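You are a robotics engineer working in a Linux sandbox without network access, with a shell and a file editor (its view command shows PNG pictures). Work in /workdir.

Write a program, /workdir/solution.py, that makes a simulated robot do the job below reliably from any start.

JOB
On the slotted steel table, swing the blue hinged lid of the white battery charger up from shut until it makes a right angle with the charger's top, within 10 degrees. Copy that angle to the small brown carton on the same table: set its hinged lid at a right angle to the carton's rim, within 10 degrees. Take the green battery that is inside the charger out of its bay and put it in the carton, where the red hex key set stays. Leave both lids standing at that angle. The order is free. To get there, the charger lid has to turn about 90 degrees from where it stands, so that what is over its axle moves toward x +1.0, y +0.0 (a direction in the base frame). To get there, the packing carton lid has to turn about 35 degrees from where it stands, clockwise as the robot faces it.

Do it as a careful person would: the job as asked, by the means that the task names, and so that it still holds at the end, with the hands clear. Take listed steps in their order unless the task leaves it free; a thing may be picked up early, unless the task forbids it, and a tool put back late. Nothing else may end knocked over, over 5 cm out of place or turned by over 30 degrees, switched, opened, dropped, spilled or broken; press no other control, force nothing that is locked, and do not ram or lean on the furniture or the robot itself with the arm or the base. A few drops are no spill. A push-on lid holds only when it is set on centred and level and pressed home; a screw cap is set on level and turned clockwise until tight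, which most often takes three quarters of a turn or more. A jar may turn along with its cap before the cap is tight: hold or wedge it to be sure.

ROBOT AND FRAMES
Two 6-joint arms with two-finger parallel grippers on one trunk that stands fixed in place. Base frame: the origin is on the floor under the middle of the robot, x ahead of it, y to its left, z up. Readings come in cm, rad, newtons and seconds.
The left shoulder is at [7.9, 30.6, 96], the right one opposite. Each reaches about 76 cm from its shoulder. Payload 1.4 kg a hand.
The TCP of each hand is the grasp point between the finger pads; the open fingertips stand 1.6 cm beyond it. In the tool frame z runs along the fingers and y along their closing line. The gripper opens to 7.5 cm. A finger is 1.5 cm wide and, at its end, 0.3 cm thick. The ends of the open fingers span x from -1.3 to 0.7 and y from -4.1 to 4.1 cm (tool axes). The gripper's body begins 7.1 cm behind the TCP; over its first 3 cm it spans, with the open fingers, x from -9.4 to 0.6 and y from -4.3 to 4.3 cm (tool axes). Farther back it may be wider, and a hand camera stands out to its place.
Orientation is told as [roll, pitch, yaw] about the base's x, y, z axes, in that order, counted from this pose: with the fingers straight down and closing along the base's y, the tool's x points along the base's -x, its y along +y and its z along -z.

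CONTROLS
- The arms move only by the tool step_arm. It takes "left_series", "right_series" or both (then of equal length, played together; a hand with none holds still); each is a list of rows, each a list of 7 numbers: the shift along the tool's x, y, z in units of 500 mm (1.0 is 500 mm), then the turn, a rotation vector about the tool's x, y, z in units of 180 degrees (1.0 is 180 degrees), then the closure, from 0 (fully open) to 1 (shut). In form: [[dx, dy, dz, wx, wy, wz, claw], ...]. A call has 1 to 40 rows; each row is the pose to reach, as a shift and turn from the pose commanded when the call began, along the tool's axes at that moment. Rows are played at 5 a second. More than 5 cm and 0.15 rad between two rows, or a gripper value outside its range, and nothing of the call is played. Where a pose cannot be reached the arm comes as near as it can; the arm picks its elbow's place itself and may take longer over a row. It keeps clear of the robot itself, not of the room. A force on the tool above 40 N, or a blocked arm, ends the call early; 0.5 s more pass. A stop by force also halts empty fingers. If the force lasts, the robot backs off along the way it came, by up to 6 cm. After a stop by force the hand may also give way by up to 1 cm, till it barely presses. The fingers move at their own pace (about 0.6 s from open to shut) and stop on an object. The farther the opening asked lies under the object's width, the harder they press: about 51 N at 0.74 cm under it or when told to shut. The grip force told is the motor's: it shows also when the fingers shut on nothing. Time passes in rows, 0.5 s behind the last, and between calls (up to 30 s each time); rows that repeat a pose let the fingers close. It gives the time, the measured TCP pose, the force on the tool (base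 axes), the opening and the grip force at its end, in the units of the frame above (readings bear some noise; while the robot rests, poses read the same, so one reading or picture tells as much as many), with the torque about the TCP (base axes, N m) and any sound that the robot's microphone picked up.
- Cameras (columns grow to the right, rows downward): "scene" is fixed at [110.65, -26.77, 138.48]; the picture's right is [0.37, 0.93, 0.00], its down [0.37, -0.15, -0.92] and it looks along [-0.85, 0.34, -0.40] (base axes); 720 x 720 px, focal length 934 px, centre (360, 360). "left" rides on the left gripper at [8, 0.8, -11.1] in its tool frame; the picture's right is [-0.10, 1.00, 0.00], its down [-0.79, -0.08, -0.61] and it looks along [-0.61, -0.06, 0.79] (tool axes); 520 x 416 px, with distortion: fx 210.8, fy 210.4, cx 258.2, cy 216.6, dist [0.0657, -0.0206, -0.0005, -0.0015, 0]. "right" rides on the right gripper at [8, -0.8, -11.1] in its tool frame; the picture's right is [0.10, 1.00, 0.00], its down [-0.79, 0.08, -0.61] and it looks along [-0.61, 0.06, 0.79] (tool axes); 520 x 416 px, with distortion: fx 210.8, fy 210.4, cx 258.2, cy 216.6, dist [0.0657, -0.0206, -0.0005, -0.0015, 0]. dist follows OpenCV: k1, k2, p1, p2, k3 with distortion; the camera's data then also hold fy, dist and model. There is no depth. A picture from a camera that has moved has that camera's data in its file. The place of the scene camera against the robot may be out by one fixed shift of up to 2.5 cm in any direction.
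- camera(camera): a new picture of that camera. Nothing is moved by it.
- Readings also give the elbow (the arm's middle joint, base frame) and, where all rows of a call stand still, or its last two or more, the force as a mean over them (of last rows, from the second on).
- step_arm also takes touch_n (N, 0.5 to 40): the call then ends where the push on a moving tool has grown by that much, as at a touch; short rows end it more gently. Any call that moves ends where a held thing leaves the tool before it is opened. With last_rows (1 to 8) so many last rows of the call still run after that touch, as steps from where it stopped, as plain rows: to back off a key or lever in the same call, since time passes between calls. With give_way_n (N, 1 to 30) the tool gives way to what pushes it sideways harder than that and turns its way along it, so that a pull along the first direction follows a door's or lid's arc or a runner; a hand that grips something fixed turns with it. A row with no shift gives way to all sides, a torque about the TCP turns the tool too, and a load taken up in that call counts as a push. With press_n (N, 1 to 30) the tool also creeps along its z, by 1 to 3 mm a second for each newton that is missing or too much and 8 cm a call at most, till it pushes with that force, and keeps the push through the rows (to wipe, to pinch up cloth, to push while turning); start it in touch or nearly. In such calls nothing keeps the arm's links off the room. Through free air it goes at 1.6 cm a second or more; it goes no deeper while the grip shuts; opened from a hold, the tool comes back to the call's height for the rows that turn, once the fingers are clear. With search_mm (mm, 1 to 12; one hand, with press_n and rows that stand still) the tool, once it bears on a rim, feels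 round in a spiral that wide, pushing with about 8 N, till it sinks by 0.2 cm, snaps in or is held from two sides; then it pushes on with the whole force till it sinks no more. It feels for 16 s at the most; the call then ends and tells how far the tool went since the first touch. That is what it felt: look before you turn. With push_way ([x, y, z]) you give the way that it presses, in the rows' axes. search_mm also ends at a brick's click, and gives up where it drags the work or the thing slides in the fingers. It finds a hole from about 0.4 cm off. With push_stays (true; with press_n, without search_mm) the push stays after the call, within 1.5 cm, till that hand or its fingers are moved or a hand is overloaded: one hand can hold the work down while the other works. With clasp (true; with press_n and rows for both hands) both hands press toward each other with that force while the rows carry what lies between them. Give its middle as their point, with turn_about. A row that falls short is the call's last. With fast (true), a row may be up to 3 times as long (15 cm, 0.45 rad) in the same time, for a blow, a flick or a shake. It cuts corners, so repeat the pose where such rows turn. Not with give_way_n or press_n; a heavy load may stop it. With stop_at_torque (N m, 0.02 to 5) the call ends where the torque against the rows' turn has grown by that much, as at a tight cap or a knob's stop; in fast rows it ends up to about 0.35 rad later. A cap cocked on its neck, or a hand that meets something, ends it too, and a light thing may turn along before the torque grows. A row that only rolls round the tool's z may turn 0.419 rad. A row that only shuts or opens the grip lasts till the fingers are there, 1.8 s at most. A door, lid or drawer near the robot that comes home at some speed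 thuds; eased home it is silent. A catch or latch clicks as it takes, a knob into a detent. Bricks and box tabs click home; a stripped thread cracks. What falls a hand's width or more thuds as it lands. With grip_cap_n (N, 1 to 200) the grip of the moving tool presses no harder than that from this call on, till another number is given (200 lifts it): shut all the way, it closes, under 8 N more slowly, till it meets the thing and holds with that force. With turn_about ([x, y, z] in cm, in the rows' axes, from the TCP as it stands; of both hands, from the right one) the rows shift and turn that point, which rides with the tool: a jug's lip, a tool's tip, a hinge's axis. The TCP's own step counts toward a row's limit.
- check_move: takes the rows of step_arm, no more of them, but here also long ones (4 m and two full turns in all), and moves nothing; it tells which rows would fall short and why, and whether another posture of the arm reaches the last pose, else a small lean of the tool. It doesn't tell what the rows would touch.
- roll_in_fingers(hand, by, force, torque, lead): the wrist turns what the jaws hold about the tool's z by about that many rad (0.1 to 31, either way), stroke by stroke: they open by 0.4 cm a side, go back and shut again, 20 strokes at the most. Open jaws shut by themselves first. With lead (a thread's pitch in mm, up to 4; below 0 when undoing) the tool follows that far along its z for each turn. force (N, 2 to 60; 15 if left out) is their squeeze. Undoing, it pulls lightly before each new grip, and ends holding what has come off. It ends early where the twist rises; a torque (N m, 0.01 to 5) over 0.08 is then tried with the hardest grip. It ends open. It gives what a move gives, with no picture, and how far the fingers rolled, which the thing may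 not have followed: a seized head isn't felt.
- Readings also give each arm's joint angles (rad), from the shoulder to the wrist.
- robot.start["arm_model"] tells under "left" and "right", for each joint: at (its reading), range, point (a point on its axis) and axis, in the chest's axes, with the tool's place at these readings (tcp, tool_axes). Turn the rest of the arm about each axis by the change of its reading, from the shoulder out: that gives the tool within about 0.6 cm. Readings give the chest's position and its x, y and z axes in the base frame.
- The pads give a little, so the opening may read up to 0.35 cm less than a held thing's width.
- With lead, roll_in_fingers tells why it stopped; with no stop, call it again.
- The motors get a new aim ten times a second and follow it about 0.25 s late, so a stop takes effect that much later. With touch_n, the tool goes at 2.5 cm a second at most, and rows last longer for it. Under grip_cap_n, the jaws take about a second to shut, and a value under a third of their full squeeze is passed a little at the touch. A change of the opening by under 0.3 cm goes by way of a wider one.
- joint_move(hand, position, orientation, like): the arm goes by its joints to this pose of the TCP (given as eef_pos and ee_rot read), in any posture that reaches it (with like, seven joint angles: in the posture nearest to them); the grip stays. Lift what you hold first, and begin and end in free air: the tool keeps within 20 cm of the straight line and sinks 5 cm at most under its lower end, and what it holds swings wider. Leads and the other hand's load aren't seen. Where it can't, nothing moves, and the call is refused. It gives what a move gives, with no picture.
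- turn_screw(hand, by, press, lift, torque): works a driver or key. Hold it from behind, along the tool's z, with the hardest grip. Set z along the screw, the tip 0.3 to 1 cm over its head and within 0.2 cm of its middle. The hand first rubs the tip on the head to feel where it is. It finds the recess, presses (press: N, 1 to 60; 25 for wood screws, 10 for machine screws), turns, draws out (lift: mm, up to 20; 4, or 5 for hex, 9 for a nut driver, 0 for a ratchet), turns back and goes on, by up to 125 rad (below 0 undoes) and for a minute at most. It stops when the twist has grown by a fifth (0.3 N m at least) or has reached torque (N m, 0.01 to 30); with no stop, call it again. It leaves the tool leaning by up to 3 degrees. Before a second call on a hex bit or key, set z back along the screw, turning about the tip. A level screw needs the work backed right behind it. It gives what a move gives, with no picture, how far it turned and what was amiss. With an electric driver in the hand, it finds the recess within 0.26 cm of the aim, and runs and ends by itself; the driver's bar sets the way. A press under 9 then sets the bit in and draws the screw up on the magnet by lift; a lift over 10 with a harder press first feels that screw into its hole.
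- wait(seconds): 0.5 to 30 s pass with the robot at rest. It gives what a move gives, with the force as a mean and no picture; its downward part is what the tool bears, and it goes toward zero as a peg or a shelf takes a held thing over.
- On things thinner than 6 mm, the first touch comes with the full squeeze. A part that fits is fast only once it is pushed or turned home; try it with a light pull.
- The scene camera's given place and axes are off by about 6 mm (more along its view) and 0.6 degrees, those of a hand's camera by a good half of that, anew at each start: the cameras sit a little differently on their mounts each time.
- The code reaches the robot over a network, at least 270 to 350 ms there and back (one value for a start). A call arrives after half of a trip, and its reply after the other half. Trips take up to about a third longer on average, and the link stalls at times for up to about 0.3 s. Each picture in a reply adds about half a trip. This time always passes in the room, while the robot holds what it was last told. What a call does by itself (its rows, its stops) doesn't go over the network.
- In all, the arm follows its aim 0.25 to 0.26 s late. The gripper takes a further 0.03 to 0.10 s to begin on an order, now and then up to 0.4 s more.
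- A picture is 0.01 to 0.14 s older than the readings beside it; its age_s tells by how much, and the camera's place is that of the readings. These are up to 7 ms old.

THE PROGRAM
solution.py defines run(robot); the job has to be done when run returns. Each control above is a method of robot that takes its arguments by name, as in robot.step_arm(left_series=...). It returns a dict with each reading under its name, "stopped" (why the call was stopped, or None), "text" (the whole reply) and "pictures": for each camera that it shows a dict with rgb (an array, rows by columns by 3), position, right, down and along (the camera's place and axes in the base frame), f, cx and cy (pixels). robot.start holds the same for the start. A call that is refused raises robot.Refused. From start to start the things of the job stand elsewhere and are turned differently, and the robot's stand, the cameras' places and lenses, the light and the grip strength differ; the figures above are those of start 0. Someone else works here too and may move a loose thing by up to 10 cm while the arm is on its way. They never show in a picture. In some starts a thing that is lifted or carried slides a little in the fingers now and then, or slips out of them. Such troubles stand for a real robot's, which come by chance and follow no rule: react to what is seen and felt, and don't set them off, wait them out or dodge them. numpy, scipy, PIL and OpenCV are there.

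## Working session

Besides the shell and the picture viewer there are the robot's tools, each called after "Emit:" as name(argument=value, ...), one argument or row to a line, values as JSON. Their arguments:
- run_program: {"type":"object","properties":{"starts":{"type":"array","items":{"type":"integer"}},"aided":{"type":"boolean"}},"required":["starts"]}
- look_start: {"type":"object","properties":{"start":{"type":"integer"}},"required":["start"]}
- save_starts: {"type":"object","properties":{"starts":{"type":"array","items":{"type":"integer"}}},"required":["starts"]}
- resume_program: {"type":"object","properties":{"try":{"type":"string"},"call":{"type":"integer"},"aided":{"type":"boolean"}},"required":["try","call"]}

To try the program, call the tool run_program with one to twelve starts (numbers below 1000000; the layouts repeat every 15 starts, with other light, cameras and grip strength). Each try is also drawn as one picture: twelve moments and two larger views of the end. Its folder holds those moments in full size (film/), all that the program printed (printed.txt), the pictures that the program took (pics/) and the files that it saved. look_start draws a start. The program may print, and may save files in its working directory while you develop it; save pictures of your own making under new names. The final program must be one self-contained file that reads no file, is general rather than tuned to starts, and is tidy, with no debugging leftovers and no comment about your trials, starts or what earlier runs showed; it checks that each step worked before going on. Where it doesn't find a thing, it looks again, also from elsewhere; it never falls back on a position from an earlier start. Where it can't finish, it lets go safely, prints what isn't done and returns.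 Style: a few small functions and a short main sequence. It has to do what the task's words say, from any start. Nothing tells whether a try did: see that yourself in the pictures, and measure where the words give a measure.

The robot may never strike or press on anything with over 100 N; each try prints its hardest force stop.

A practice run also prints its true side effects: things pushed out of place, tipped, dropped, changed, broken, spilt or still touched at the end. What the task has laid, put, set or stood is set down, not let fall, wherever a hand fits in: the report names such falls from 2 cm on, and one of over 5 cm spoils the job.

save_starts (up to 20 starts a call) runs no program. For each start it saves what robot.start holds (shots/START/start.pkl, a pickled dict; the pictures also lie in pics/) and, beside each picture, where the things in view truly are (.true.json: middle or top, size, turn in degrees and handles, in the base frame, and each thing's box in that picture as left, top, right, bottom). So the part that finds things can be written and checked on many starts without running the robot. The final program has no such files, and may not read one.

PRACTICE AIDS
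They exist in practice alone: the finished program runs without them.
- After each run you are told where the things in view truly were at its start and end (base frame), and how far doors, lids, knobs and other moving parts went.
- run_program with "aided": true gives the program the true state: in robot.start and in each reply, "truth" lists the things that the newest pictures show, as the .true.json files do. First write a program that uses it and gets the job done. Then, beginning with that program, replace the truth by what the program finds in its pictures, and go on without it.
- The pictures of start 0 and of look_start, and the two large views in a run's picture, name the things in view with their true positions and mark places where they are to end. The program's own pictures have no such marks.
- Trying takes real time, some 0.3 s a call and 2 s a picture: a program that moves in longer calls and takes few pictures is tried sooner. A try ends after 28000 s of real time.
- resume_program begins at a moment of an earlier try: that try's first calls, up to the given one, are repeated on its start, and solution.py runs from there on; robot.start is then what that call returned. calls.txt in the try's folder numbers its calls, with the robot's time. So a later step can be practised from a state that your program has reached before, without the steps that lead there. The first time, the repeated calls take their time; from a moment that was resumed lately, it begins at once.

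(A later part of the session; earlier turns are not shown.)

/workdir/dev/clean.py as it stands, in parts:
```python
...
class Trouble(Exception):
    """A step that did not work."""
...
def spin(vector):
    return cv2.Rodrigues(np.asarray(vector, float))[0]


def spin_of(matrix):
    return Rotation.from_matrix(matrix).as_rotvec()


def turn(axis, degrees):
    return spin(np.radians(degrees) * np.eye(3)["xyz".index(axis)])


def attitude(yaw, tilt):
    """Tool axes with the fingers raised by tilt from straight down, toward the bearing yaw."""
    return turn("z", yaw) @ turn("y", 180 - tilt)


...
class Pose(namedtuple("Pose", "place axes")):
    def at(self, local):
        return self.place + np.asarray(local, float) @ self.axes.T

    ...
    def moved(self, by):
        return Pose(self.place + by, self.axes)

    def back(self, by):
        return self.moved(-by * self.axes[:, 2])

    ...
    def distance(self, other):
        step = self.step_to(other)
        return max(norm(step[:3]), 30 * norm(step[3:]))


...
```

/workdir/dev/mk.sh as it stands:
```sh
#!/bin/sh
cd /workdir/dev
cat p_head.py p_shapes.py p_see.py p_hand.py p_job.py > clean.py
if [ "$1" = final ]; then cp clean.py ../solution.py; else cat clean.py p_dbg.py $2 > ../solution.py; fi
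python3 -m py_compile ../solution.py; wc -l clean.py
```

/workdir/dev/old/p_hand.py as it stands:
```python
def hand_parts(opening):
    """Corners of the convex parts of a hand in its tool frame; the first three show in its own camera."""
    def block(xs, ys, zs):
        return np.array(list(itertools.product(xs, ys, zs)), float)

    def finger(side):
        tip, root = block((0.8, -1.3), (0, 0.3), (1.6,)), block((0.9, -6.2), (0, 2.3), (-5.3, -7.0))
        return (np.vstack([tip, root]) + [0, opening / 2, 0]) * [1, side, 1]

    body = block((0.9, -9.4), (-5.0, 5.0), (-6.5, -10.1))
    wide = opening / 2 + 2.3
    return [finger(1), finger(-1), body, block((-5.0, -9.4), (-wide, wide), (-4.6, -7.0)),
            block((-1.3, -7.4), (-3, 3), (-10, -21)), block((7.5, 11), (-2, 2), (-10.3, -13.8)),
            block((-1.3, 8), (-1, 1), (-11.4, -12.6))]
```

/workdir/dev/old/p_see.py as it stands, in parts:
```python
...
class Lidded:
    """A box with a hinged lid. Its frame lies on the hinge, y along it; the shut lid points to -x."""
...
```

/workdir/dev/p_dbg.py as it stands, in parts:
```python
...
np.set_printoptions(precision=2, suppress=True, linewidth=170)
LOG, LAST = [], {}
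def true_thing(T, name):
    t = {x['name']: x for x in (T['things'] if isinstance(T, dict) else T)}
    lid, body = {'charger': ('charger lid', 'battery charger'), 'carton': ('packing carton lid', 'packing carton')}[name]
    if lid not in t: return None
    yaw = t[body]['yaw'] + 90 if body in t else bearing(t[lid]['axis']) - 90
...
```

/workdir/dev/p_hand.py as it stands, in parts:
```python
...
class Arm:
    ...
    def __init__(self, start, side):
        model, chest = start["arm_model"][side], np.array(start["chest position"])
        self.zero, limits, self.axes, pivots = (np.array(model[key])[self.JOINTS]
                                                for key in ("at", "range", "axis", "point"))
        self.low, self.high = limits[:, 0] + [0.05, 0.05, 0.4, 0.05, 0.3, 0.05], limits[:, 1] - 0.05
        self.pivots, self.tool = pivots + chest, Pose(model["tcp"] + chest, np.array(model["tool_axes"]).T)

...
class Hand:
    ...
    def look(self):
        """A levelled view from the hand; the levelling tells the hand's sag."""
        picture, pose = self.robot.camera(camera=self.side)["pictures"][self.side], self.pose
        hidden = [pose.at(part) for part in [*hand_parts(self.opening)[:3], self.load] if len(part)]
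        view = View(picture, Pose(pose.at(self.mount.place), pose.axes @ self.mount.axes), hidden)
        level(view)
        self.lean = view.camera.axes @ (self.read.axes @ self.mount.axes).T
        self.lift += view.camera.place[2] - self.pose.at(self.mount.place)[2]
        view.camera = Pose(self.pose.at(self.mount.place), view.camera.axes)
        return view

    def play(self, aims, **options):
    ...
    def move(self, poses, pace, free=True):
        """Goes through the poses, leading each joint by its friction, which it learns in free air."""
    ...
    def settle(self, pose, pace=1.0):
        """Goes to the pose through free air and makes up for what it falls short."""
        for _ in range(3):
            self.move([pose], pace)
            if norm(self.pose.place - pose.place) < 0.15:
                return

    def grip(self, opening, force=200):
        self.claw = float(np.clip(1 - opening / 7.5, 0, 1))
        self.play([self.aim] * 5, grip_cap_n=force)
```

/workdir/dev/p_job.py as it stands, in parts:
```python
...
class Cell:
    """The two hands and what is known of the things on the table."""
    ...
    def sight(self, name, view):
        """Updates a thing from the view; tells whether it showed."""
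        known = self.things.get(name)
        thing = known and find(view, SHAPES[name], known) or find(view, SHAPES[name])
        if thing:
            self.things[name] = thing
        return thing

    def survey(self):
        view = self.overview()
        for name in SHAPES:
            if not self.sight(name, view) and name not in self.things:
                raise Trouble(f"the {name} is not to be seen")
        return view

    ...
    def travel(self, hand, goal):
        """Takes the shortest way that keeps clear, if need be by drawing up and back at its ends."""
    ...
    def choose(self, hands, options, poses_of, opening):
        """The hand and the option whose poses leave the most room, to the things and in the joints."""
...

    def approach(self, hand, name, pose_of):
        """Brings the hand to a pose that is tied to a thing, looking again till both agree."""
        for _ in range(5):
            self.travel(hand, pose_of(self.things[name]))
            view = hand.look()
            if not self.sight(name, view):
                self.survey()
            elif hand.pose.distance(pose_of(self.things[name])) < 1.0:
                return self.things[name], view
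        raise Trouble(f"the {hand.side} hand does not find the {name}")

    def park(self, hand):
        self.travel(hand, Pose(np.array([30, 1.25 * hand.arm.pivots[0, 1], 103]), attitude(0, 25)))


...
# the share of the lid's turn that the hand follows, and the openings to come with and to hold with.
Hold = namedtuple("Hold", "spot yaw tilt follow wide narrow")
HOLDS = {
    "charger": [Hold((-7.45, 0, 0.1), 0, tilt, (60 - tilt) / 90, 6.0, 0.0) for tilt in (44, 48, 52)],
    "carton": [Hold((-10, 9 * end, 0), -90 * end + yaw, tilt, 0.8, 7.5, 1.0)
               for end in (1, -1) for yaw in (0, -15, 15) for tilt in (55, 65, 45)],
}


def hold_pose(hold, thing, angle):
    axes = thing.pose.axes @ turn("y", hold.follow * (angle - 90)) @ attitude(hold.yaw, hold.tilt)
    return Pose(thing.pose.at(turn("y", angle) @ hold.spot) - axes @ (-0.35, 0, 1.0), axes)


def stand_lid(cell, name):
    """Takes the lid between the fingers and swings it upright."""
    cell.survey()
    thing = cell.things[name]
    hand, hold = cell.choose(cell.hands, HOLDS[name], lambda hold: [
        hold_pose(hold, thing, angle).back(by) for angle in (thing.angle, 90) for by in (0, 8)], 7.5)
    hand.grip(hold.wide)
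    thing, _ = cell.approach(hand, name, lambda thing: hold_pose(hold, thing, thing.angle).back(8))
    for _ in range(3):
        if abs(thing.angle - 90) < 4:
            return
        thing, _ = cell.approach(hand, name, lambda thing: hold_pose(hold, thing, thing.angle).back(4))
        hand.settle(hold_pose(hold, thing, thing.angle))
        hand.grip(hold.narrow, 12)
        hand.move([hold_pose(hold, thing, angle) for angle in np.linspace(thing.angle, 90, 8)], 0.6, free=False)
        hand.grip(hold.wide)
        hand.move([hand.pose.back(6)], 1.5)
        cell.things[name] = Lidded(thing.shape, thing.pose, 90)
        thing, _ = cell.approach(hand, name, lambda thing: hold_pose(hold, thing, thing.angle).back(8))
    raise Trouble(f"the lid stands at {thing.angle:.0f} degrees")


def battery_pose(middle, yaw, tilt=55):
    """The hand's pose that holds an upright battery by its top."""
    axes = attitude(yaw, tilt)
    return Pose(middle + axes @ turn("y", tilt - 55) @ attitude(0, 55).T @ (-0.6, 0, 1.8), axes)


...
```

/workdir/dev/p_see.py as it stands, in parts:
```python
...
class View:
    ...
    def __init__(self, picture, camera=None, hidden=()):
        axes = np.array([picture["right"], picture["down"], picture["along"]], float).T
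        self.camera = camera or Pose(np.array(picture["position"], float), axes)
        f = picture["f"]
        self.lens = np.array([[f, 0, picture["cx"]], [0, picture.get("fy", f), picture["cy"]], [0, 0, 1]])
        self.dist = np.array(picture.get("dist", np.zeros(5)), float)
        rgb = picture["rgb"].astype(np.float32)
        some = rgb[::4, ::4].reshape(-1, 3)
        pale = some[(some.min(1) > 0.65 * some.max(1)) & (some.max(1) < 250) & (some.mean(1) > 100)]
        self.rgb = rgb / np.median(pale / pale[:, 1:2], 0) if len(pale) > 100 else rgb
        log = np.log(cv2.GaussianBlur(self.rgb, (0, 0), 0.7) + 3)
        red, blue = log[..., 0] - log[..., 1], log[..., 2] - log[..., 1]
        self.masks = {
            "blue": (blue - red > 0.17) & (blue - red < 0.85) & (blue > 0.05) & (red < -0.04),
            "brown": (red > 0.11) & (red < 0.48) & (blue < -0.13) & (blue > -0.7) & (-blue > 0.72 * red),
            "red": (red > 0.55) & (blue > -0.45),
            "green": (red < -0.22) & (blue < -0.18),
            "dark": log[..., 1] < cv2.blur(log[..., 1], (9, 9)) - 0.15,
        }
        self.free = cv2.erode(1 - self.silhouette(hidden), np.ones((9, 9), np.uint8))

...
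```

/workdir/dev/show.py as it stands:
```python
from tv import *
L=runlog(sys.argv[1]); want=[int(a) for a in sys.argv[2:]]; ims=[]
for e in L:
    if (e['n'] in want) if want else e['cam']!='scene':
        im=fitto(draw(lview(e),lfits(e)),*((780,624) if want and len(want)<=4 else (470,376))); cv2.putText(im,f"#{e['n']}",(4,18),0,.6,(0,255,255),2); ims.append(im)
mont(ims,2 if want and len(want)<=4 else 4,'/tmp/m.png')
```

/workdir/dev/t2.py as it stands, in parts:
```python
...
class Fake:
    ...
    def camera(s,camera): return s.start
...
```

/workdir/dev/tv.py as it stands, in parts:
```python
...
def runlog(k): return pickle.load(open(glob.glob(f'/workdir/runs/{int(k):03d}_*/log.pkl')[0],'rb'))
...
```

View /tmp/m.png

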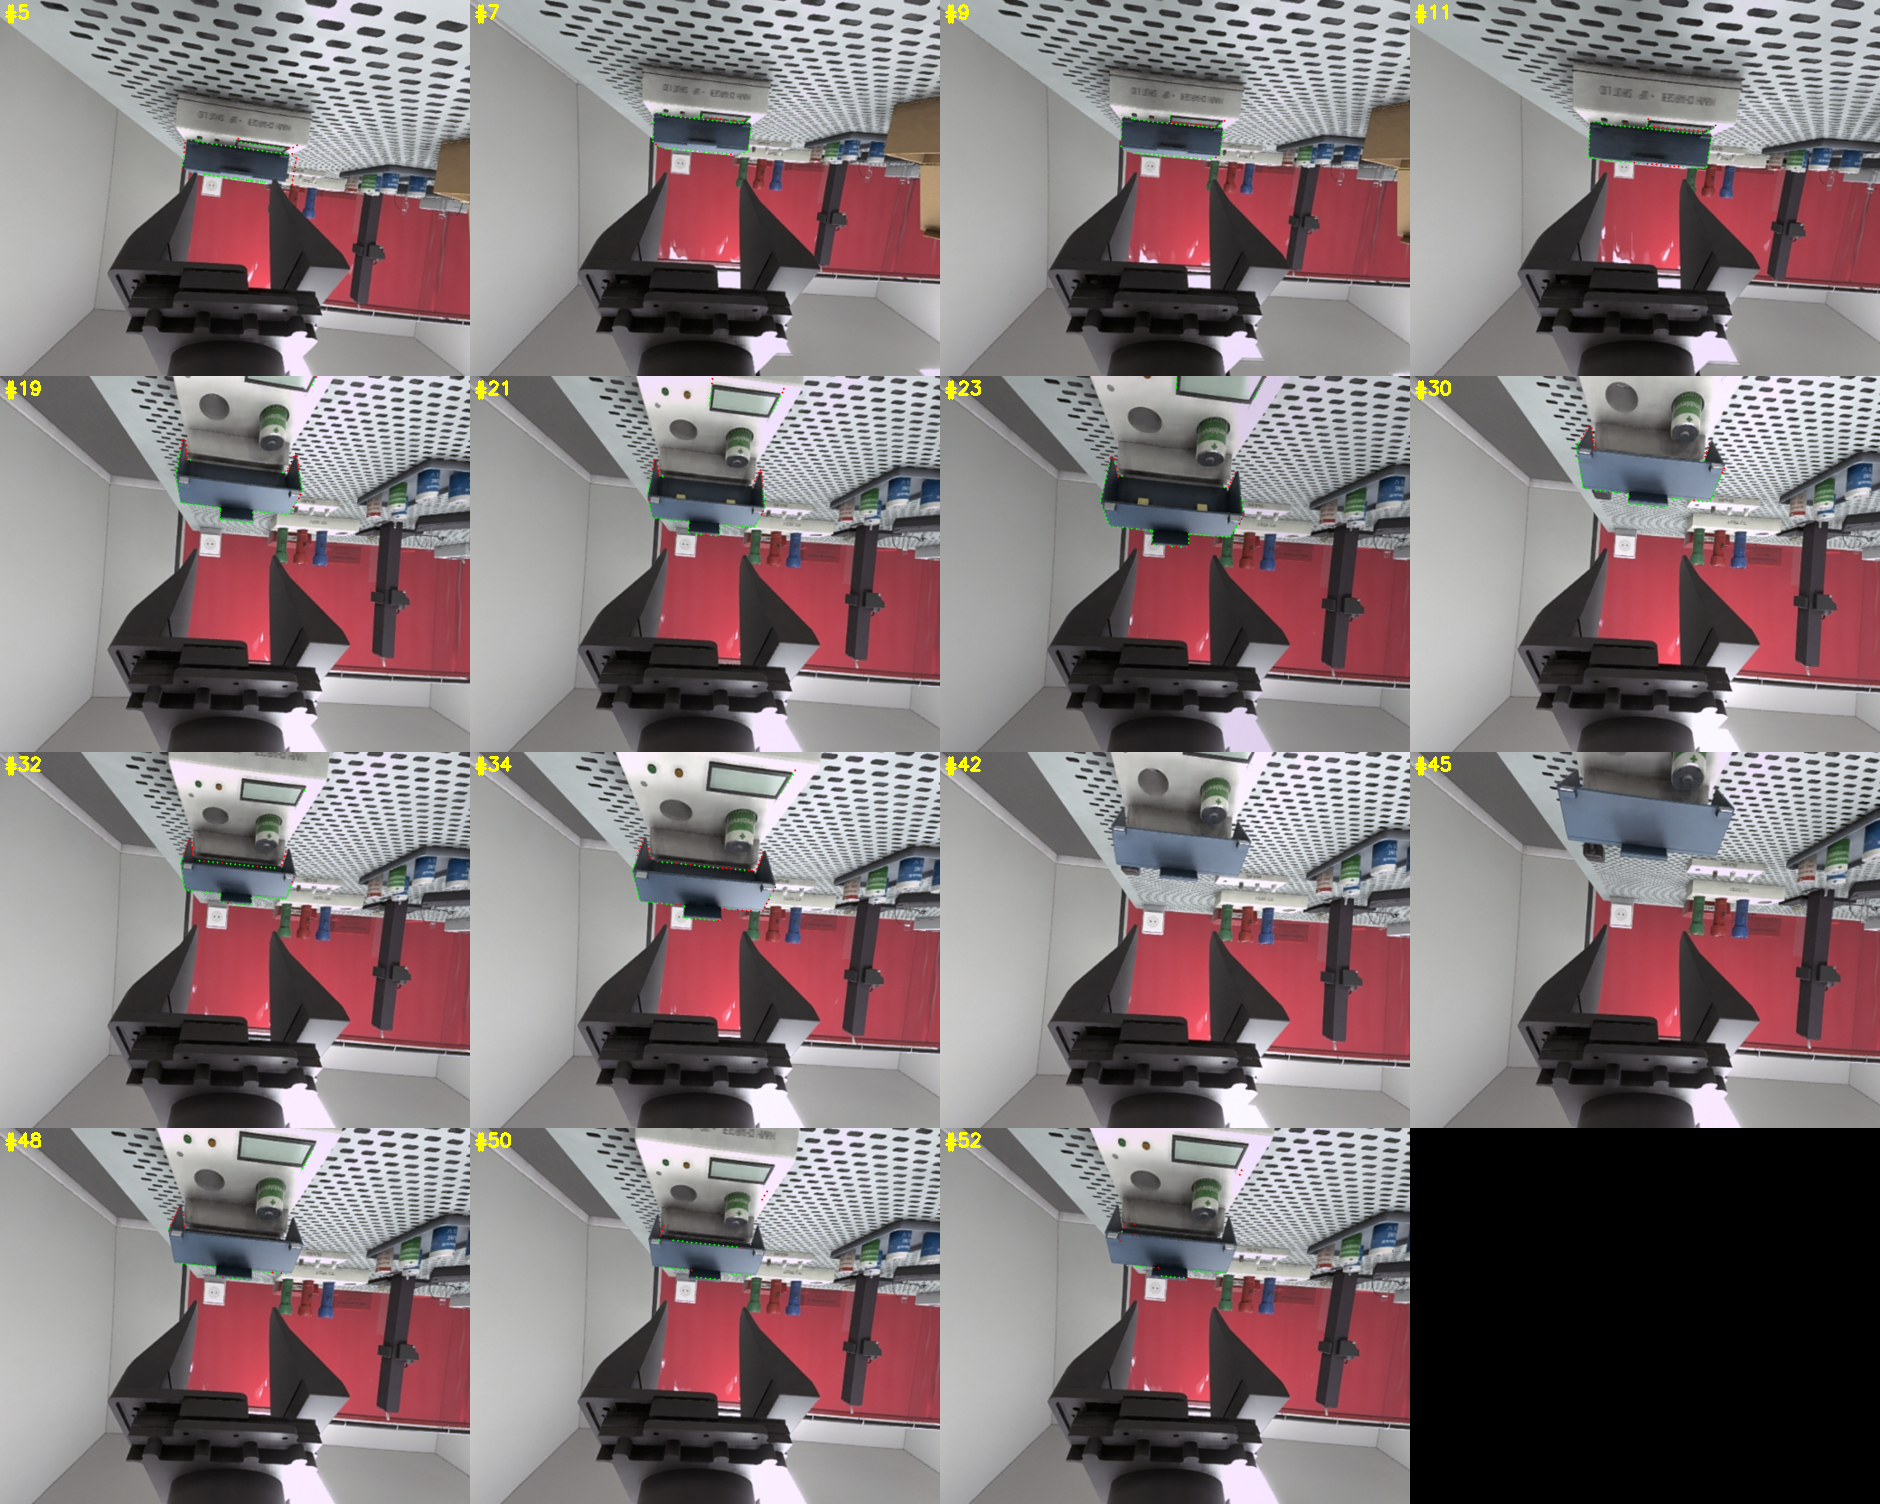

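```bash
cd /workdir/dev; python3 - <<'E'
from tv import *
for e in runlog(6):
    if e['cam']!='scene': A=e['camera'][1]; print(e['n'],np.abs(A.T@A-np.eye(3)).max())
s=open('p_see.py').read()
s=s.replace('''        axes = np.array([picture["right"], picture["down"], picture["along"]], float).T
''','''        axes = spin(spin_of(np.column_stack([picture["right"], picture["down"], picture["along"]])))
''')
open('p_see.py','w').write(s)
s=open('p_hand.py').read()
s=s.replace('Pose(model["tcp"] + chest, np.array(model["tool_axes"]).T)','Pose(model["tcp"] + chest, spin(spin_of(np.transpose(model["tool_axes"]))))')
s=s.replace('''        self.zero, limits, self.axes, pivots''','''        self.zero, limits, self.axes, pivots''')
s=s.replace('self.lean = view.camera.axes @ (self.read.axes @ self.mount.axes).T','self.lean = spin(spin_of(view.camera.axes @ (self.read.axes @ self.mount.axes).T))')
open('p_hand.py','w').write(s)
E
cat > x1.py <<'E'
def tell(cell):
    r = cell.robot.camera(camera='scene'); t = {x['name']: x for x in r['truth']}
    print('     TRUE', t['charger lid']['pivot'], t['charger lid']['now'], {k: t['battery charger'][k] for k in ('centre', 'yaw', 'tilt')})
def _run(robot):
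    cell = Cell(robot); cell.survey(); hand = cell.hands[0]; hand.grip(6)
    post = lambda thing: Pose(thing.pose.at((-13, 0, 5)), thing.pose.axes @ attitude(0, 50))
    def pose(thing, angle, tilt):
        axes = thing.pose.axes @ attitude(0, tilt)
        return Pose(thing.pose.at(turn("y", angle) @ (-7.45, 0, .1)) - axes @ (-0.35, 0, 1.0), axes)
    def stage(to, t0, t1, force):
        thing, _ = cell.approach(hand, 'charger', post)
        print('STAGE', to, t0, t1, force)
        cell.travel(hand, pose(thing, thing.angle, t0).back(3)); hand.settle(pose(thing, thing.angle, t0)); hand.grip(0, force); hand.grip(0, force); tell(cell)
        hand.move([pose(thing, a, t) for a, t in zip(np.linspace(thing.angle, to, 8), np.linspace(t0, t1, 8))], .6, free=False); tell(cell)
        hand.grip(6); tell(cell); hand.move([hand.pose.back(4)], 1.5)
        cell.things['charger'] = Lidded(thing.shape, thing.pose, to)
    stage(30, 62, 32, 4); stage(60, 66, 38, 4); stage(90, 72, 46, 4)
    stage(45, 48, 60, 2); stage(5, 45, 60, 2); stage(90, 62, 46, 2)
    cell.approach(hand, 'charger', post)
E
./mk.sh dev x1.py
```

```text
5 0.00014183116237775906
7 0.0004175934492193223
9 0.0007038466716362546
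11 0.0009908544375838435
19 0.0013083560215952916
21 0.0016347797878601966
23 0.001916271053643115
30 0.0022042829443100764
32 0.0024750890193756536
34 0.0026794156466473096
42 0.0030282743887974917
45 0.0032913775893066433
48 0.0035845692292997278
50 0.0038700404951756973
52 0.004165478850471693
710 clean.py
```

Emit:
run_program(
  starts=[14],
  aided=true,
)

```text
start 14: the program ran to its end; ended at 176 s after 86 calls; force stops 0; side effects: none; picture: runs/007_start14/film.png
truly, at the start (base frame, cm): charger lid middle [61.0, -27.0, 91.2], turned to 0.1 degrees (shut 0.0, open 105.0); packing carton lid middle [56.3, 17.5, 97.6], turned to 125.0 degrees (shut 0.0, open 125.0); packing carton middle [51.4, 7.2, 88.0], turned -26.0 degrees; battery charger middle [60.2, -27.0, 88.2], turned -90.0 degrees; hex key set middle [48.0, 8.8, 86.7], turned -114.0 degrees; battery charger cord middle [72.9, -30.9, 86.5]; alkaline battery middle [74.3, 10.8, 87.9], turned -140.0 degrees; alkaline battery middle [74.3, 5.1, 87.9], turned -115.0 degrees; battery charger plug middle [82.9, -35.0, 87.1], turned -90.0 degrees
truly, at the end (base frame, cm): charger lid middle [64.1, -27.0, 95.8], turned to 87.4 degrees (shut 0.0, open 105.0); packing carton lid middle [56.3, 17.5, 97.6], turned to 125.0 degrees (shut 0.0, open 125.0); rechargeable battery middle [60.8, -24.1, 88.7], turned -90.0 degrees; packing carton middle [51.4, 7.2, 88.0], turned -26.0 degrees; battery charger middle [60.1, -27.1, 88.2], turned -90.0 degrees; second sprung charger contact middle [64.3, -30.0, 95.7], slid to -0.0 (shut 0.0, open 0.2); first sprung charger contact middle [64.3, -24.0, 95.7], slid to -0.0 (shut 0.0, open 0.2); hex key set middle [48.0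, 8.8, 86.7], turned -114.0 degrees; battery charger cord middle [72.8, -31.0, 86.5]; battery charger plug middle [82.9, -35.0, 87.1], turned -90.0 degrees; alkaline battery middle [74.3, 10.8, 87.9], turned -140.0 degrees; alkaline battery middle [74.3, 5.1, 87.9], turned -115.0 degrees; rechargeable battery middle [79.5, 4.9, 87.9], turned -65.0 degrees; blackened torch bulb middle [91.5, -10.0, 86.9], turned -90.0 degrees; bulb rack middle [91.5, -8.0, 85.8], turned -90.0 degrees
truly, parts that move: charger lid turns from 0 (shut) to 105 (open) degrees: 0.1 at the start, -0 to 96.5 on the way, 87.4 at the end; packing carton lid turns from 0 (shut) to 125 (open) degrees: 125 at the start, 125 to 125 on the way, 125 at the end; first sprung charger contact slides from 0 (shut) to 2 (open) mm: -0 at the start, -0 to 0.7 on the way, -0 at the end; second sprung charger contact slides from 0 (shut) to 2 (open) mm: -0 at the start, -0 to -0 on the way, -0 at the end
57.39 -27.64  97.85] err [-0.04  0.1   0.23] F [-6.2, 0.2, -1.6] open 6.0
#62 t=130.7 move right pace 1.0 to [ 57.39 -27.64  97.85] err [-0.26  0.05  0.01] F [3.9, 0.8, 1.9] open 6.0
#63 t=132.0 move right pace 1.0 to [ 57.39 -27.64  97.85] err [-0.2   0.1   0.02] F [-7.0, 0.6, -0.2] open 6.0
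#64 grip right (0, 2) -> 3.57 4.1
#65 grip right (0, 2) -> 3.57 3.9
     TRUE [64.9, -27.0, 91.7] 48.2 {'centre': [60.1, -27.0, 88.2], 'yaw': -90.0, 'tilt': 0}
#67 t=142.2 move right pace 0.6 to [ 54.7  -27.67  92.64] err [ 0.06  0.07 -0.17] F [-2.4, -0.3, 3.0] open 3.57
     TRUE [64.9, -27.0, 91.7] 0.7 {'centre': [60.1, -27.1, 88.2], 'yaw': -90.0, 'tilt': 0}
   .. heard: click
#69 grip right (6,) -> 6.0 0.1
     TRUE [64.9, -27.0, 91.7] -0.0 {'centre': [60.1, -27.1, 88.2], 'yaw': -89.0, 'tilt': 0}
#71 t=147.1 move right pace 1.5 to [ 51.32 -27.51  94.41] err [ 0.39 -0.06 -0.03] F [3.5, 0.4, -0.4] open 6.0
#72 t=149.4 move right pace 2.5 to [ 50.15 -27.71  96.7 ] err [ 0.09  0.1  -0.29] F [-3.6, -0.7, -0.4] open 6.0
#73 t=149.4 look right at [ 50.15 -27.6   96.26] lean [-3.13  6.12  0.35] sag [-1.94 -0.89 -2.09]
#73   right charger [ 62.93 -27.6   91.69] yaw 0.6 angle 0.5 76/79  | true [ 64.9 -27.   91.7] yaw 1.0 angle 0.0
STAGE 90 62 46 2
#74 t=153.3 move right pace 2.5 to [ 51.79 -27.72  93.44] err [ 0.14 -0.17  0.06] F [-0.4, 0.4, 2.5] open 6.0
#75 t=155.0 move right pace 1.0 to [ 54.44 -27.69  92.02] err [-0.03  0.1  -0.14] F [-5.0, -1.0, 1.8] open 6.0
#76 t=156.3 move right pace 1.0 to [ 54.44 -27.69  92.02] err [ 0.05 -0.12  0.05] F [1.1, 0.5, -1.7] open 6.0
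#77 grip right (0, 2) -> 3.6 5.1
#78 grip right (0, 2) -> 3.6 5.0
     TRUE [64.9, -27.0, 91.7] 0.1 {'centre': [60.1, -27.1, 88.2], 'yaw': -89.0, 'tilt': 0}
#80 t=168.1 move right pace 0.6 to [ 62.08 -27.61  99.59] err [-0.17 -0.21  0.22] F [-7.3, -0.9, -2.6] open 3.58
     TRUE [64.8, -27.0, 91.7] 87.4 {'centre': [60.1, -27.1, 88.2], 'yaw': -90.0, 'tilt': 0}
#82 grip right (6,) -> 6.01 0.1
     TRUE [64.8, -27.0, 91.7] 87.4 {'centre': [60.1, -27.1, 88.2], 'yaw': -90.0, 'tilt': 0}
#84 t=173.0 move right pace 1.5 to [ 59.05 -27.79 102.71] err [-0.06 -0.06 -0.11] F [5.1, -0.2, 1.9] open 6.01
#85 t=175.6 move right pace 2.5 to [ 49.94 -27.74  96.71] err [ 0.1  -0.   -0.02] F [4.0, 0.1, 1.1] open 6.01
#86 t=175.6 look right at [ 50.05 -27.8   96.62] lean [-3.13  6.09  0.14] sag [-1.91 -0.94 -2.18]
#86   right charger [ 63.27 -27.63  91.6 ] yaw 0.3 angle 86.4 39/43  | true [ 64.8 -27.   91.7] yaw 0.0 angle 87.4
```

```bash
cd /workdir/dev; cat $(ls -d ../runs/* | tail -1)/printed.txt | cut -c1-170; python3 show.py 7
```

```text
#1   scene charger [ 65.83 -27.16  91.76] yaw -0.3 angle 0.5 94/106  | true [ 65.  -27.   91.7] yaw 0.0 angle 0.1
#1   scene carton [54.98 13.45 91.24] yaw 64.3 angle 124.7 246/258  | true [54.4 13.5 91.1] yaw 64.0 angle 125.0
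#2 grip right (6,) -> 6.0 0.1
#3 t=12.3 move right pace 2.5 to [ 52.83 -27.11  96.76] err [0.13 0.08 0.15] F [3.0, 0.2, -0.5] open 6.0
#4 t=12.3 look right at [ 50.84 -27.95  94.89] lean [-3.08  6.24  0.45] sag [-2.11 -0.93 -2.01]
#4   right charger [ 63.01 -27.58  91.69] yaw 0.0 angle 0.5 64/71  | true [ 65.  -27.   91.7] yaw 0.0 angle 0.1
#5 t=15.8 move right pace 2.5 to [ 50.01 -27.59  96.71] err [-0.13  0.02 -0.04] F [6.3, -0.5, 0.5] open 6.0
#6 t=15.8 look right at [ 49.94 -27.67  96.76] lean [-3.17  6.08  0.21] sag [-1.9  -0.93 -2.16]
#6   right charger [ 63.01 -27.67  91.73] yaw 0.0 angle 0.3 75/78  | true [ 65.  -27.   91.7] yaw 0.0 angle 0.1
STAGE 30 62 32 4
#7 t=19.6 move right pace 2.5 to [ 51.87 -27.68  93.45] err [-0.01 -0.14 -0.09] F [-0.1, 0.9, 1.8] open 6.0
#8 t=21.3 move right pace 1.0 to [ 54.52 -27.68  92.04] err [0.   0.1  0.05] F [-3.6, 0.3, 1.0] open 6.0
#9 grip right (0, 4) -> 3.57 4.0
#10 grip right (0, 4) -> 3.57 4.5
     TRUE [65.0, -27.0, 91.7] 0.1 {'centre': [60.2, -27.0, 88.2], 'yaw': -90.0, 'tilt': 0}
#12 t=34.1 move right pace 0.6 to [ 55.79 -27.68  96.21] err [-0.17 -0.17 -0.1 ] F [-5.3, -0.5, -1.5] open 3.61
     TRUE [65.0, -27.0, 91.7] 27.8 {'centre': [60.2, -27.0, 88.2], 'yaw': -90.0, 'tilt': 0}
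#14 grip right (6,) -> 5.98 0.1
     TRUE [65.0, -27.0, 91.7] 27.8 {'centre': [60.2, -27.0, 88.2], 'yaw': -90.0, 'tilt': 0}
#16 t=39.0 move right pace 1.5 to [ 53.54 -27.67  99.65] err [-0.08  0.03 -0.22] F [0.0, -0.8, -2.2] open 5.98
#17 t=41.5 move right pace 2.5 to [ 50.02 -27.68  96.74] err [-0.01 -0.15  0.47] F [3.5, -0.8, 1.5] open 5.98
#18 t=41.5 look right at [ 50.03 -27.8   97.2 ] lean [-3.11  6.01  0.27] sag [-1.87 -0.89 -2.19]
#18   right charger [ 63.08 -27.65  91.75] yaw 0.2 angle 26.7 76/95  | true [ 65.  -27.   91.7] yaw 0.0 angle 27.8
STAGE 60 66 38 4
#19 t=45.2 move right pace 2.5 to [ 52.68 -27.69  96.5 ] err [-0.08  0.26  0.07] F [-0.3, -0.9, 2.5] open 5.98
#20 t=47.0 move right pace 1.0 to [ 55.42 -27.68  95.28] err [-0.16 -0.09 -0.41] F [-4.0, 0.0, -0.8] open 5.98
#21 t=48.3 move right pace 1.0 to [ 55.42 -27.68  95.28] err [ 0.04 -0.03  0.03] F [1.9, -0.3, -2.4] open 5.98
#22 grip right (0, 4) -> 3.58 5.6
#23 grip right (0, 4) -> 3.58 5.2
     TRUE [65.0, -27.0, 91.7] 27.8 {'centre': [60.2, -27.0, 88.2], 'yaw': -90.0, 'tilt': 0}
#25 t=61.2 move right pace 0.6 to [ 58.56 -27.66  98.82] err [-0.51 -0.3  -0.26] F [-8.5, -0.9, -3.0] open 3.58
     TRUE [64.9, -27.0, 91.7] 57.6 {'centre': [60.2, -27.0, 88.2], 'yaw': -90.0, 'tilt': 0}
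#27 grip right (6,) -> 6.01 0.1
     TRUE [64.9, -27.0, 91.7] 57.6 {'centre': [60.2, -27.0, 88.2], 'yaw': -90.0, 'tilt': 0}
#29 t=66.0 move right pace 1.5 to [ 55.81 -27.7  101.94] err [ 0.05 -0.12 -0.1 ] F [0.9, -0.2, 0.2] open 6.01
#30 t=68.5 move right pace 2.5 to [ 50.08 -27.69  96.75] err [-0.16  0.14 -0.02] F [4.7, -0.5, 1.0] open 6.01
#31 t=68.5 look right at [ 49.94 -27.54  96.8 ] lean [-3.05  5.97  0.26] sag [-1.87 -0.88 -2.1 ]
#31   right charger [ 63.17 -27.63  91.66] yaw -0.5 angle 55.4 51/71  | true [ 64.9 -27.   91.7] yaw 0.0 angle 57.6
STAGE 90 72 46 4
#32 t=72.6 move right pace 2.5 to [ 55.12 -27.56  98.75] err [0.07 0.01 0.31] F [-0.9, -0.8, 1.7] open 6.01
#33 t=74.5 move right pace 1.0 to [ 57.97 -27.58  97.83] err [0.22 0.11 0.61] F [-5.7, -0.2, -0.3] open 6.01
#34 t=75.8 move right pace 1.0 to [ 57.97 -27.58  97.83] err [0.23 0.05 0.51] F [-5.0, 0.1, 1.6] open 6.01
#35 t=77.0 move right pace 1.0 to [ 57.97 -27.58  97.83] err [0.23 0.06 0.5 ] F [0.3, -0.1, 3.4] open 6.01
#36 grip right (0, 4) -> 3.59 5.8
#37 grip right (0, 4) -> 3.59 5.4
     TRUE [64.9, -27.0, 91.7] 59.5 {'centre': [60.2, -27.0, 88.2], 'yaw': -90.0, 'tilt': 0}
#39 t=90.3 move right pace 0.6 to [ 62.32 -27.62  99.55] err [-0.25 -0.09  0.27] F [-5.4, -0.5, -0.3] open 3.59
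     TRUE [64.9, -27.0, 91.7] 90.4 {'centre': [60.2, -27.0, 88.2], 'yaw': -90.0, 'tilt': 0}
#41 grip right (6,) -> 6.02 0.1
     TRUE [64.9, -27.0, 91.7] 91.0 {'centre': [60.2, -27.0, 88.2], 'yaw': -90.0, 'tilt': 0}
#43 t=95.2 move right pace 1.5 to [ 59.33 -27.65 102.6 ] err [-0.37 -0.   -0.49] F [6.2, -0.6, 2.3] open 6.02
#44 t=97.9 move right pace 2.5 to [ 50.18 -27.52  96.67] err [-0.08 -0.    0.1 ] F [5.2, 0.8, 1.4] open 6.02
#45 t=97.9 look right at [ 50.06 -27.55  96.67] lean [-3.17  6.07  0.29] sag [-1.9  -0.91 -2.18]
#45   right charger [ 63.26 -27.67  91.64] yaw -0.4 angle 89.7 37/42  | true [ 64.9 -27.   91.7] yaw 0.0 angle 91.0
STAGE 45 48 60 2
#46 t=102.4 move right pace 2.5 to [ 60.12 -27.65 101.51] err [-0.26 -0.12 -0.52] F [-5.3, 0.3, -2.1] open 6.02
#47 t=104.1 move right pace 1.0 to [ 62.35 -27.66  99.5 ] err [0.27 0.03 0.21] F [-5.9, 0.7, -0.7] open 6.02
#48 t=105.3 move right pace 1.0 to [ 62.35 -27.66  99.5 ] err [ 0.14 -0.13  0.2 ] F [-6.3, 0.2, -1.0] open 6.02
#49 t=106.6 move right pace 1.0 to [ 62.35 -27.66  99.5 ] err [ 0.18 -0.02  0.18] F [0.1, 0.1, 3.5] open 6.02
#50 grip right (0, 2) -> 3.6 5.2
#51 grip right (0, 2) -> 3.6 5.1
     TRUE [64.9, -27.0, 91.7] 96.5 {'centre': [60.2, -27.0, 88.2], 'yaw': -90.0, 'tilt': 0}
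#53 t=116.7 move right pace 0.6 to [ 57.03 -27.63  97.18] err [0.31 0.23 0.89] F [3.7, -1.0, 0.9] open 3.6
     TRUE [64.9, -27.0, 91.7] 54.6 {'centre': [60.2, -27.0, 88.2], 'yaw': -90.0, 'tilt': 0}
#55 grip right (6,) -> 6.0 0.1
     TRUE [64.9, -27.0, 91.7] 51.8 {'centre': [60.1, -27.0, 88.2], 'yaw': -90.0, 'tilt': 0}
#57 t=121.5 move right pace 1.5 to [ 53.57 -27.35  99.57] err [-0.52 -0.03 -0.65] F [3.9, -1.6, -0.3] open 6.0
#58 t=123.8 move right pace 2.5 to [ 50.26 -27.58  96.64] err [-0.27 -0.07 -0.57] F [-3.5, -1.1, -1.1] open 6.0
#59 t=123.8 look right at [ 50.06 -27.63  96.3 ] lean [-3.15  5.86  0.33] sag [-1.86 -0.91 -1.92]
#59   right charger [ 63.15 -27.58  91.7 ] yaw 0.6 angle 49.0 45/73  | true [ 64.9 -27.   91.7] yaw 0.0 angle 51.7
STAGE 5 45 60 2
#60 t=127.6 move right pace 2.5 to [ 55.27 -27.66  99.97] err [-0.31 -0.03 -0.24] F [-5.3, 0.1, -2.1] open 6.0
#61 t=129.5 move right pace 1.0 to [ 57.39 -27.64  97.85] err [-0.04  0.1   0.23] F [-6.2, 0.2, -1.6] open 6.0
#62 t=130.7 move right pace 1.0 to [ 57.39 -27.64  97.85] err [-0.26  0.05  0.01] F [3.9, 0.8, 1.9] open 6.0
#63 t=132.0 move right pace 1.0 to [ 57.39 -27.64  97.85] err [-0.2   0.1   0.02] F [-7.0, 0.6, -0.2] open 6.0
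#64 grip right (0, 2) -> 3.57 4.1
#65 grip right (0, 2) -> 3.57 3.9
     TRUE [64.9, -27.0, 91.7] 48.2 {'centre': [60.1, -27.0, 88.2], 'yaw': -90.0, 'tilt': 0}
#67 t=142.2 move right pace 0.6 to [ 54.7  -27.67  92.64] err [ 0.06  0.07 -0.17] F [-2.4, -0.3, 3.0] open 3.57
     TRUE [64.9, -27.0, 91.7] 0.7 {'centre': [60.1, -27.1, 88.2], 'yaw': -90.0, 'tilt': 0}
   .. heard: click
#69 grip right (6,) -> 6.0 0.1
     TRUE [64.9, -27.0, 91.7] -0.0 {'centre': [60.1, -27.1, 88.2], 'yaw': -89.0, 'tilt': 0}
#71 t=147.1 move right pace 1.5 to [ 51.32 -27.51  94.41] err [ 0.39 -0.06 -0.03] F [3.5, 0.4, -0.4] open 6.0
#72 t=149.4 move right pace 2.5 to [ 50.15 -27.71  96.7 ] err [ 0.09  0.1  -0.29] F [-3.6, -0.7, -0.4] open 6.0
#73 t=149.4 look right at [ 50.15 -27.6   96.26] lean [-3.13  6.12  0.35] sag [-1.94 -0.89 -2.09]
#73   right charger [ 62.93 -27.6   91.69] yaw 0.6 angle 0.5 76/79  | true [ 64.9 -27.   91.7] yaw 1.0 angle 0.0
STAGE 90 62 46 2
#74 t=153.3 move right pace 2.5 to [ 51.79 -27.72  93.44] err [ 0.14 -0.17  0.06] F [-0.4, 0.4, 2.5] open 6.0
#75 t=155.0 move right pace 1.0 to [ 54.44 -27.69  92.02] err [-0.03  0.1  -0.14] F [-5.0, -1.0, 1.8] open 6.0
#76 t=156.3 move right pace 1.0 to [ 54.44 -27.69  92.02] err [ 0.05 -0.12  0.05] F [1.1, 0.5, -1.7] open 6.0
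#77 grip right (0, 2) -> 3.6 5.1
#78 grip right (0, 2) -> 3.6 5.0
     TRUE [64.9, -27.0, 91.7] 0.1 {'centre': [60.1, -27.1, 88.2], 'yaw': -89.0, 'tilt': 0}
#80 t=168.1 move right pace 0.6 to [ 62.08 -27.61  99.59] err [-0.17 -0.21  0.22] F [-7.3, -0.9, -2.6] open 3.58
     TRUE [64.8, -27.0, 91.7] 87.4 {'centre': [60.1, -27.1, 88.2], 'yaw': -90.0, 'tilt': 0}
#82 grip right (6,) -> 6.01 0.1
     TRUE [64.8, -27.0, 91.7] 87.4 {'centre': [60.1, -27.1, 88.2], 'yaw': -90.0, 'tilt': 0}
#84 t=173.0 move right pace 1.5 to [ 59.05 -27.79 102.71] err [-0.06 -0.06 -0.11] F [5.1, -0.2, 1.9] open 6.01
#85 t=175.6 move right pace 2.5 to [ 49.94 -27.74  96.71] err [ 0.1  -0.   -0.02] F [4.0, 0.1, 1.1] open 6.01
#86 t=175.6 look right at [ 50.05 -27.8   96.62] lean [-3.13  6.09  0.14] sag [-1.91 -0.94 -2.18]
#86   right charger [ 63.27 -27.63  91.6 ] yaw 0.3 angle 86.4 39/43  | true [ 64.8 -27.   91.7] yaw 0.0 angle 87.4
```

```bash
cd /workdir/dev; python3 show.py 7 6 31 45 59
```

```text
(no output)
```

View /tmp/m.png

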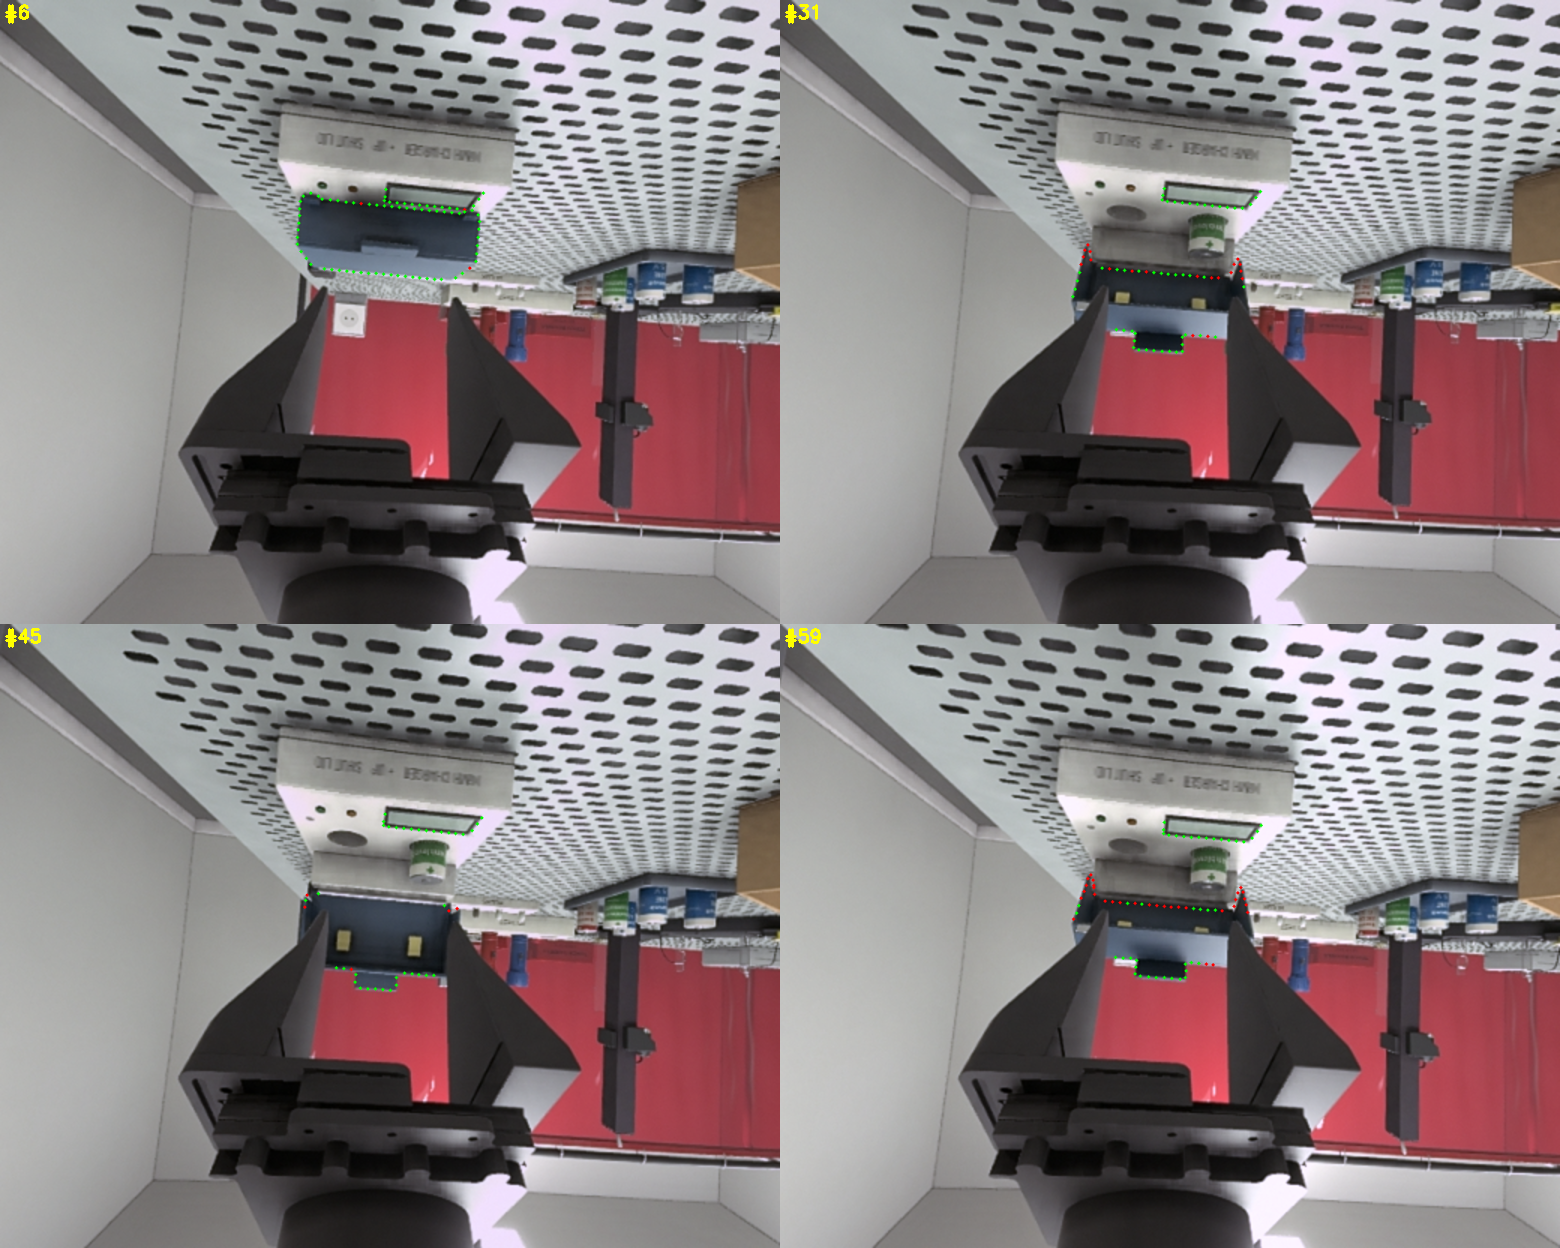

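```bash
cd /workdir/dev; python3 - <<'E'
s=open('p_job.py').read()
a=s.index('    def approach'); b=s.index('    def park')
s=s[:a]+'''    def approach(self, hand, name, pose_of):
        """Brings the hand near a pose that is tied to a thing, and sees the thing from there."""
        for _ in range(4):
            self.travel(hand, pose_of(self.things[name]))
            view = hand.look()
            if not self.sight(name, view):
                self.survey()
            elif hand.pose.distance(pose_of(self.things[name])) < 2:
                return self.things[name], view
        raise Trouble(f"the {hand.side} hand does not find the {name}")

'''+s[b:]
a=s.index('Hold = '); b=s.index('def battery_pose')
s=s[:a]+'''Hold = namedtuple("Hold", "spot yaw tilt follow wide narrow")
HOLDS = {
    "charger": [Hold((-7.55, 0, 0.1), 0, tilt, (62 - tilt) / 90, 6.0, 0.0) for tilt in (44, 47, 50)],
    "carton": [Hold((-10, 9 * end, 0), -90 * end + yaw, tilt, 0.8, 7.5, 1.0)
               for end in (1, -1) for yaw in (0, -15, 15) for tilt in (50, 60, 40)],
}


def hold_pose(hold, thing, angle):
    axes = thing.pose.axes @ turn("y", hold.follow * (angle - 90)) @ attitude(hold.yaw, hold.tilt)
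    return Pose(thing.pose.at(turn("y", angle) @ hold.spot) - axes @ (-0.35, 0, 1.0), axes)


def lookout(hold, thing):
    """A pose behind the hold from which the hand sees the whole thing."""
    return hold_pose(hold, thing, 90).moved(thing.pose.axes @ turn("z", hold.yaw) @ (-11, 0, 2))


def swing_lid(cell, name, hand, hold):
    """Takes the lid lightly between the fingers, so that it can turn in them, and leads it upright."""
    thing, _ = cell.approach(hand, name, lambda thing: hold_pose(hold, thing, thing.angle).back(5))
    hand.settle(hold_pose(hold, thing, thing.angle))
    hand.grip(hold.narrow, 2)
    hand.move([hold_pose(hold, thing, angle) for angle in np.linspace(thing.angle, 92, 8)], 0.6, free=False)
    hand.grip(hold.wide)
    hand.move([hand.pose.back(5)], 1.5)
    cell.things[name] = Lidded(thing.shape, thing.pose, 90)


def stand_lid(cell, name):
    """Swings the lid till it is seen to stand upright."""
    cell.survey()
    thing = cell.things[name]
    hand, hold = cell.choose(cell.hands, HOLDS[name], lambda hold: [lookout(hold, thing)] + [
        hold_pose(hold, thing, angle).back(by) for angle in (thing.angle, 90) for by in (5, 0)], 7.5)
    hand.grip(hold.wide)
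    for _ in range(4):
        thing, _ = cell.approach(hand, name, lambda thing: lookout(hold, thing))
        if abs(thing.angle - 90) < 4.5:
            return
        swing_lid(cell, name, hand, hold)
    raise Trouble(f"the lid stands at {thing.angle:.0f} degrees")


'''+s[b:]
open('p_job.py','w').write(s)
s=open('p_hand.py').read()
s=s.replace('self.play([self.aim] * 5, grip_cap_n=force)','self.play([self.aim] * 7, grip_cap_n=force)')
open('p_hand.py','w').write(s)
s=open('p_dbg.py').read()
s=s.replace('LOG, LAST = [], {}','''LOG, LAST = [], {}
_print = print
def print(*a):
    with open('trace.txt', 'a') as f: _print(*a, file=f)
    if not str(a[0]).startswith(('#', '   ')): _print(*a)''')
open('p_dbg.py','w').write(s)
E
./mk.sh dev
cat > tr.sh <<'E'
#!/bin/sh
# trace of a run without the plain moves
f=$(ls -d /workdir/runs/$(printf %03d $1)_*)/trace.txt
if [ "$2" = all ]; then cat $f; else grep -v "pace 2.5\|pace 1.5" $f; fi | tr -s ' ' | sed 's/\[ /[/g;s/ \]/]/g' | cut -c1-170
E
chmod +x tr.sh
```

```text
719 clean.py
```

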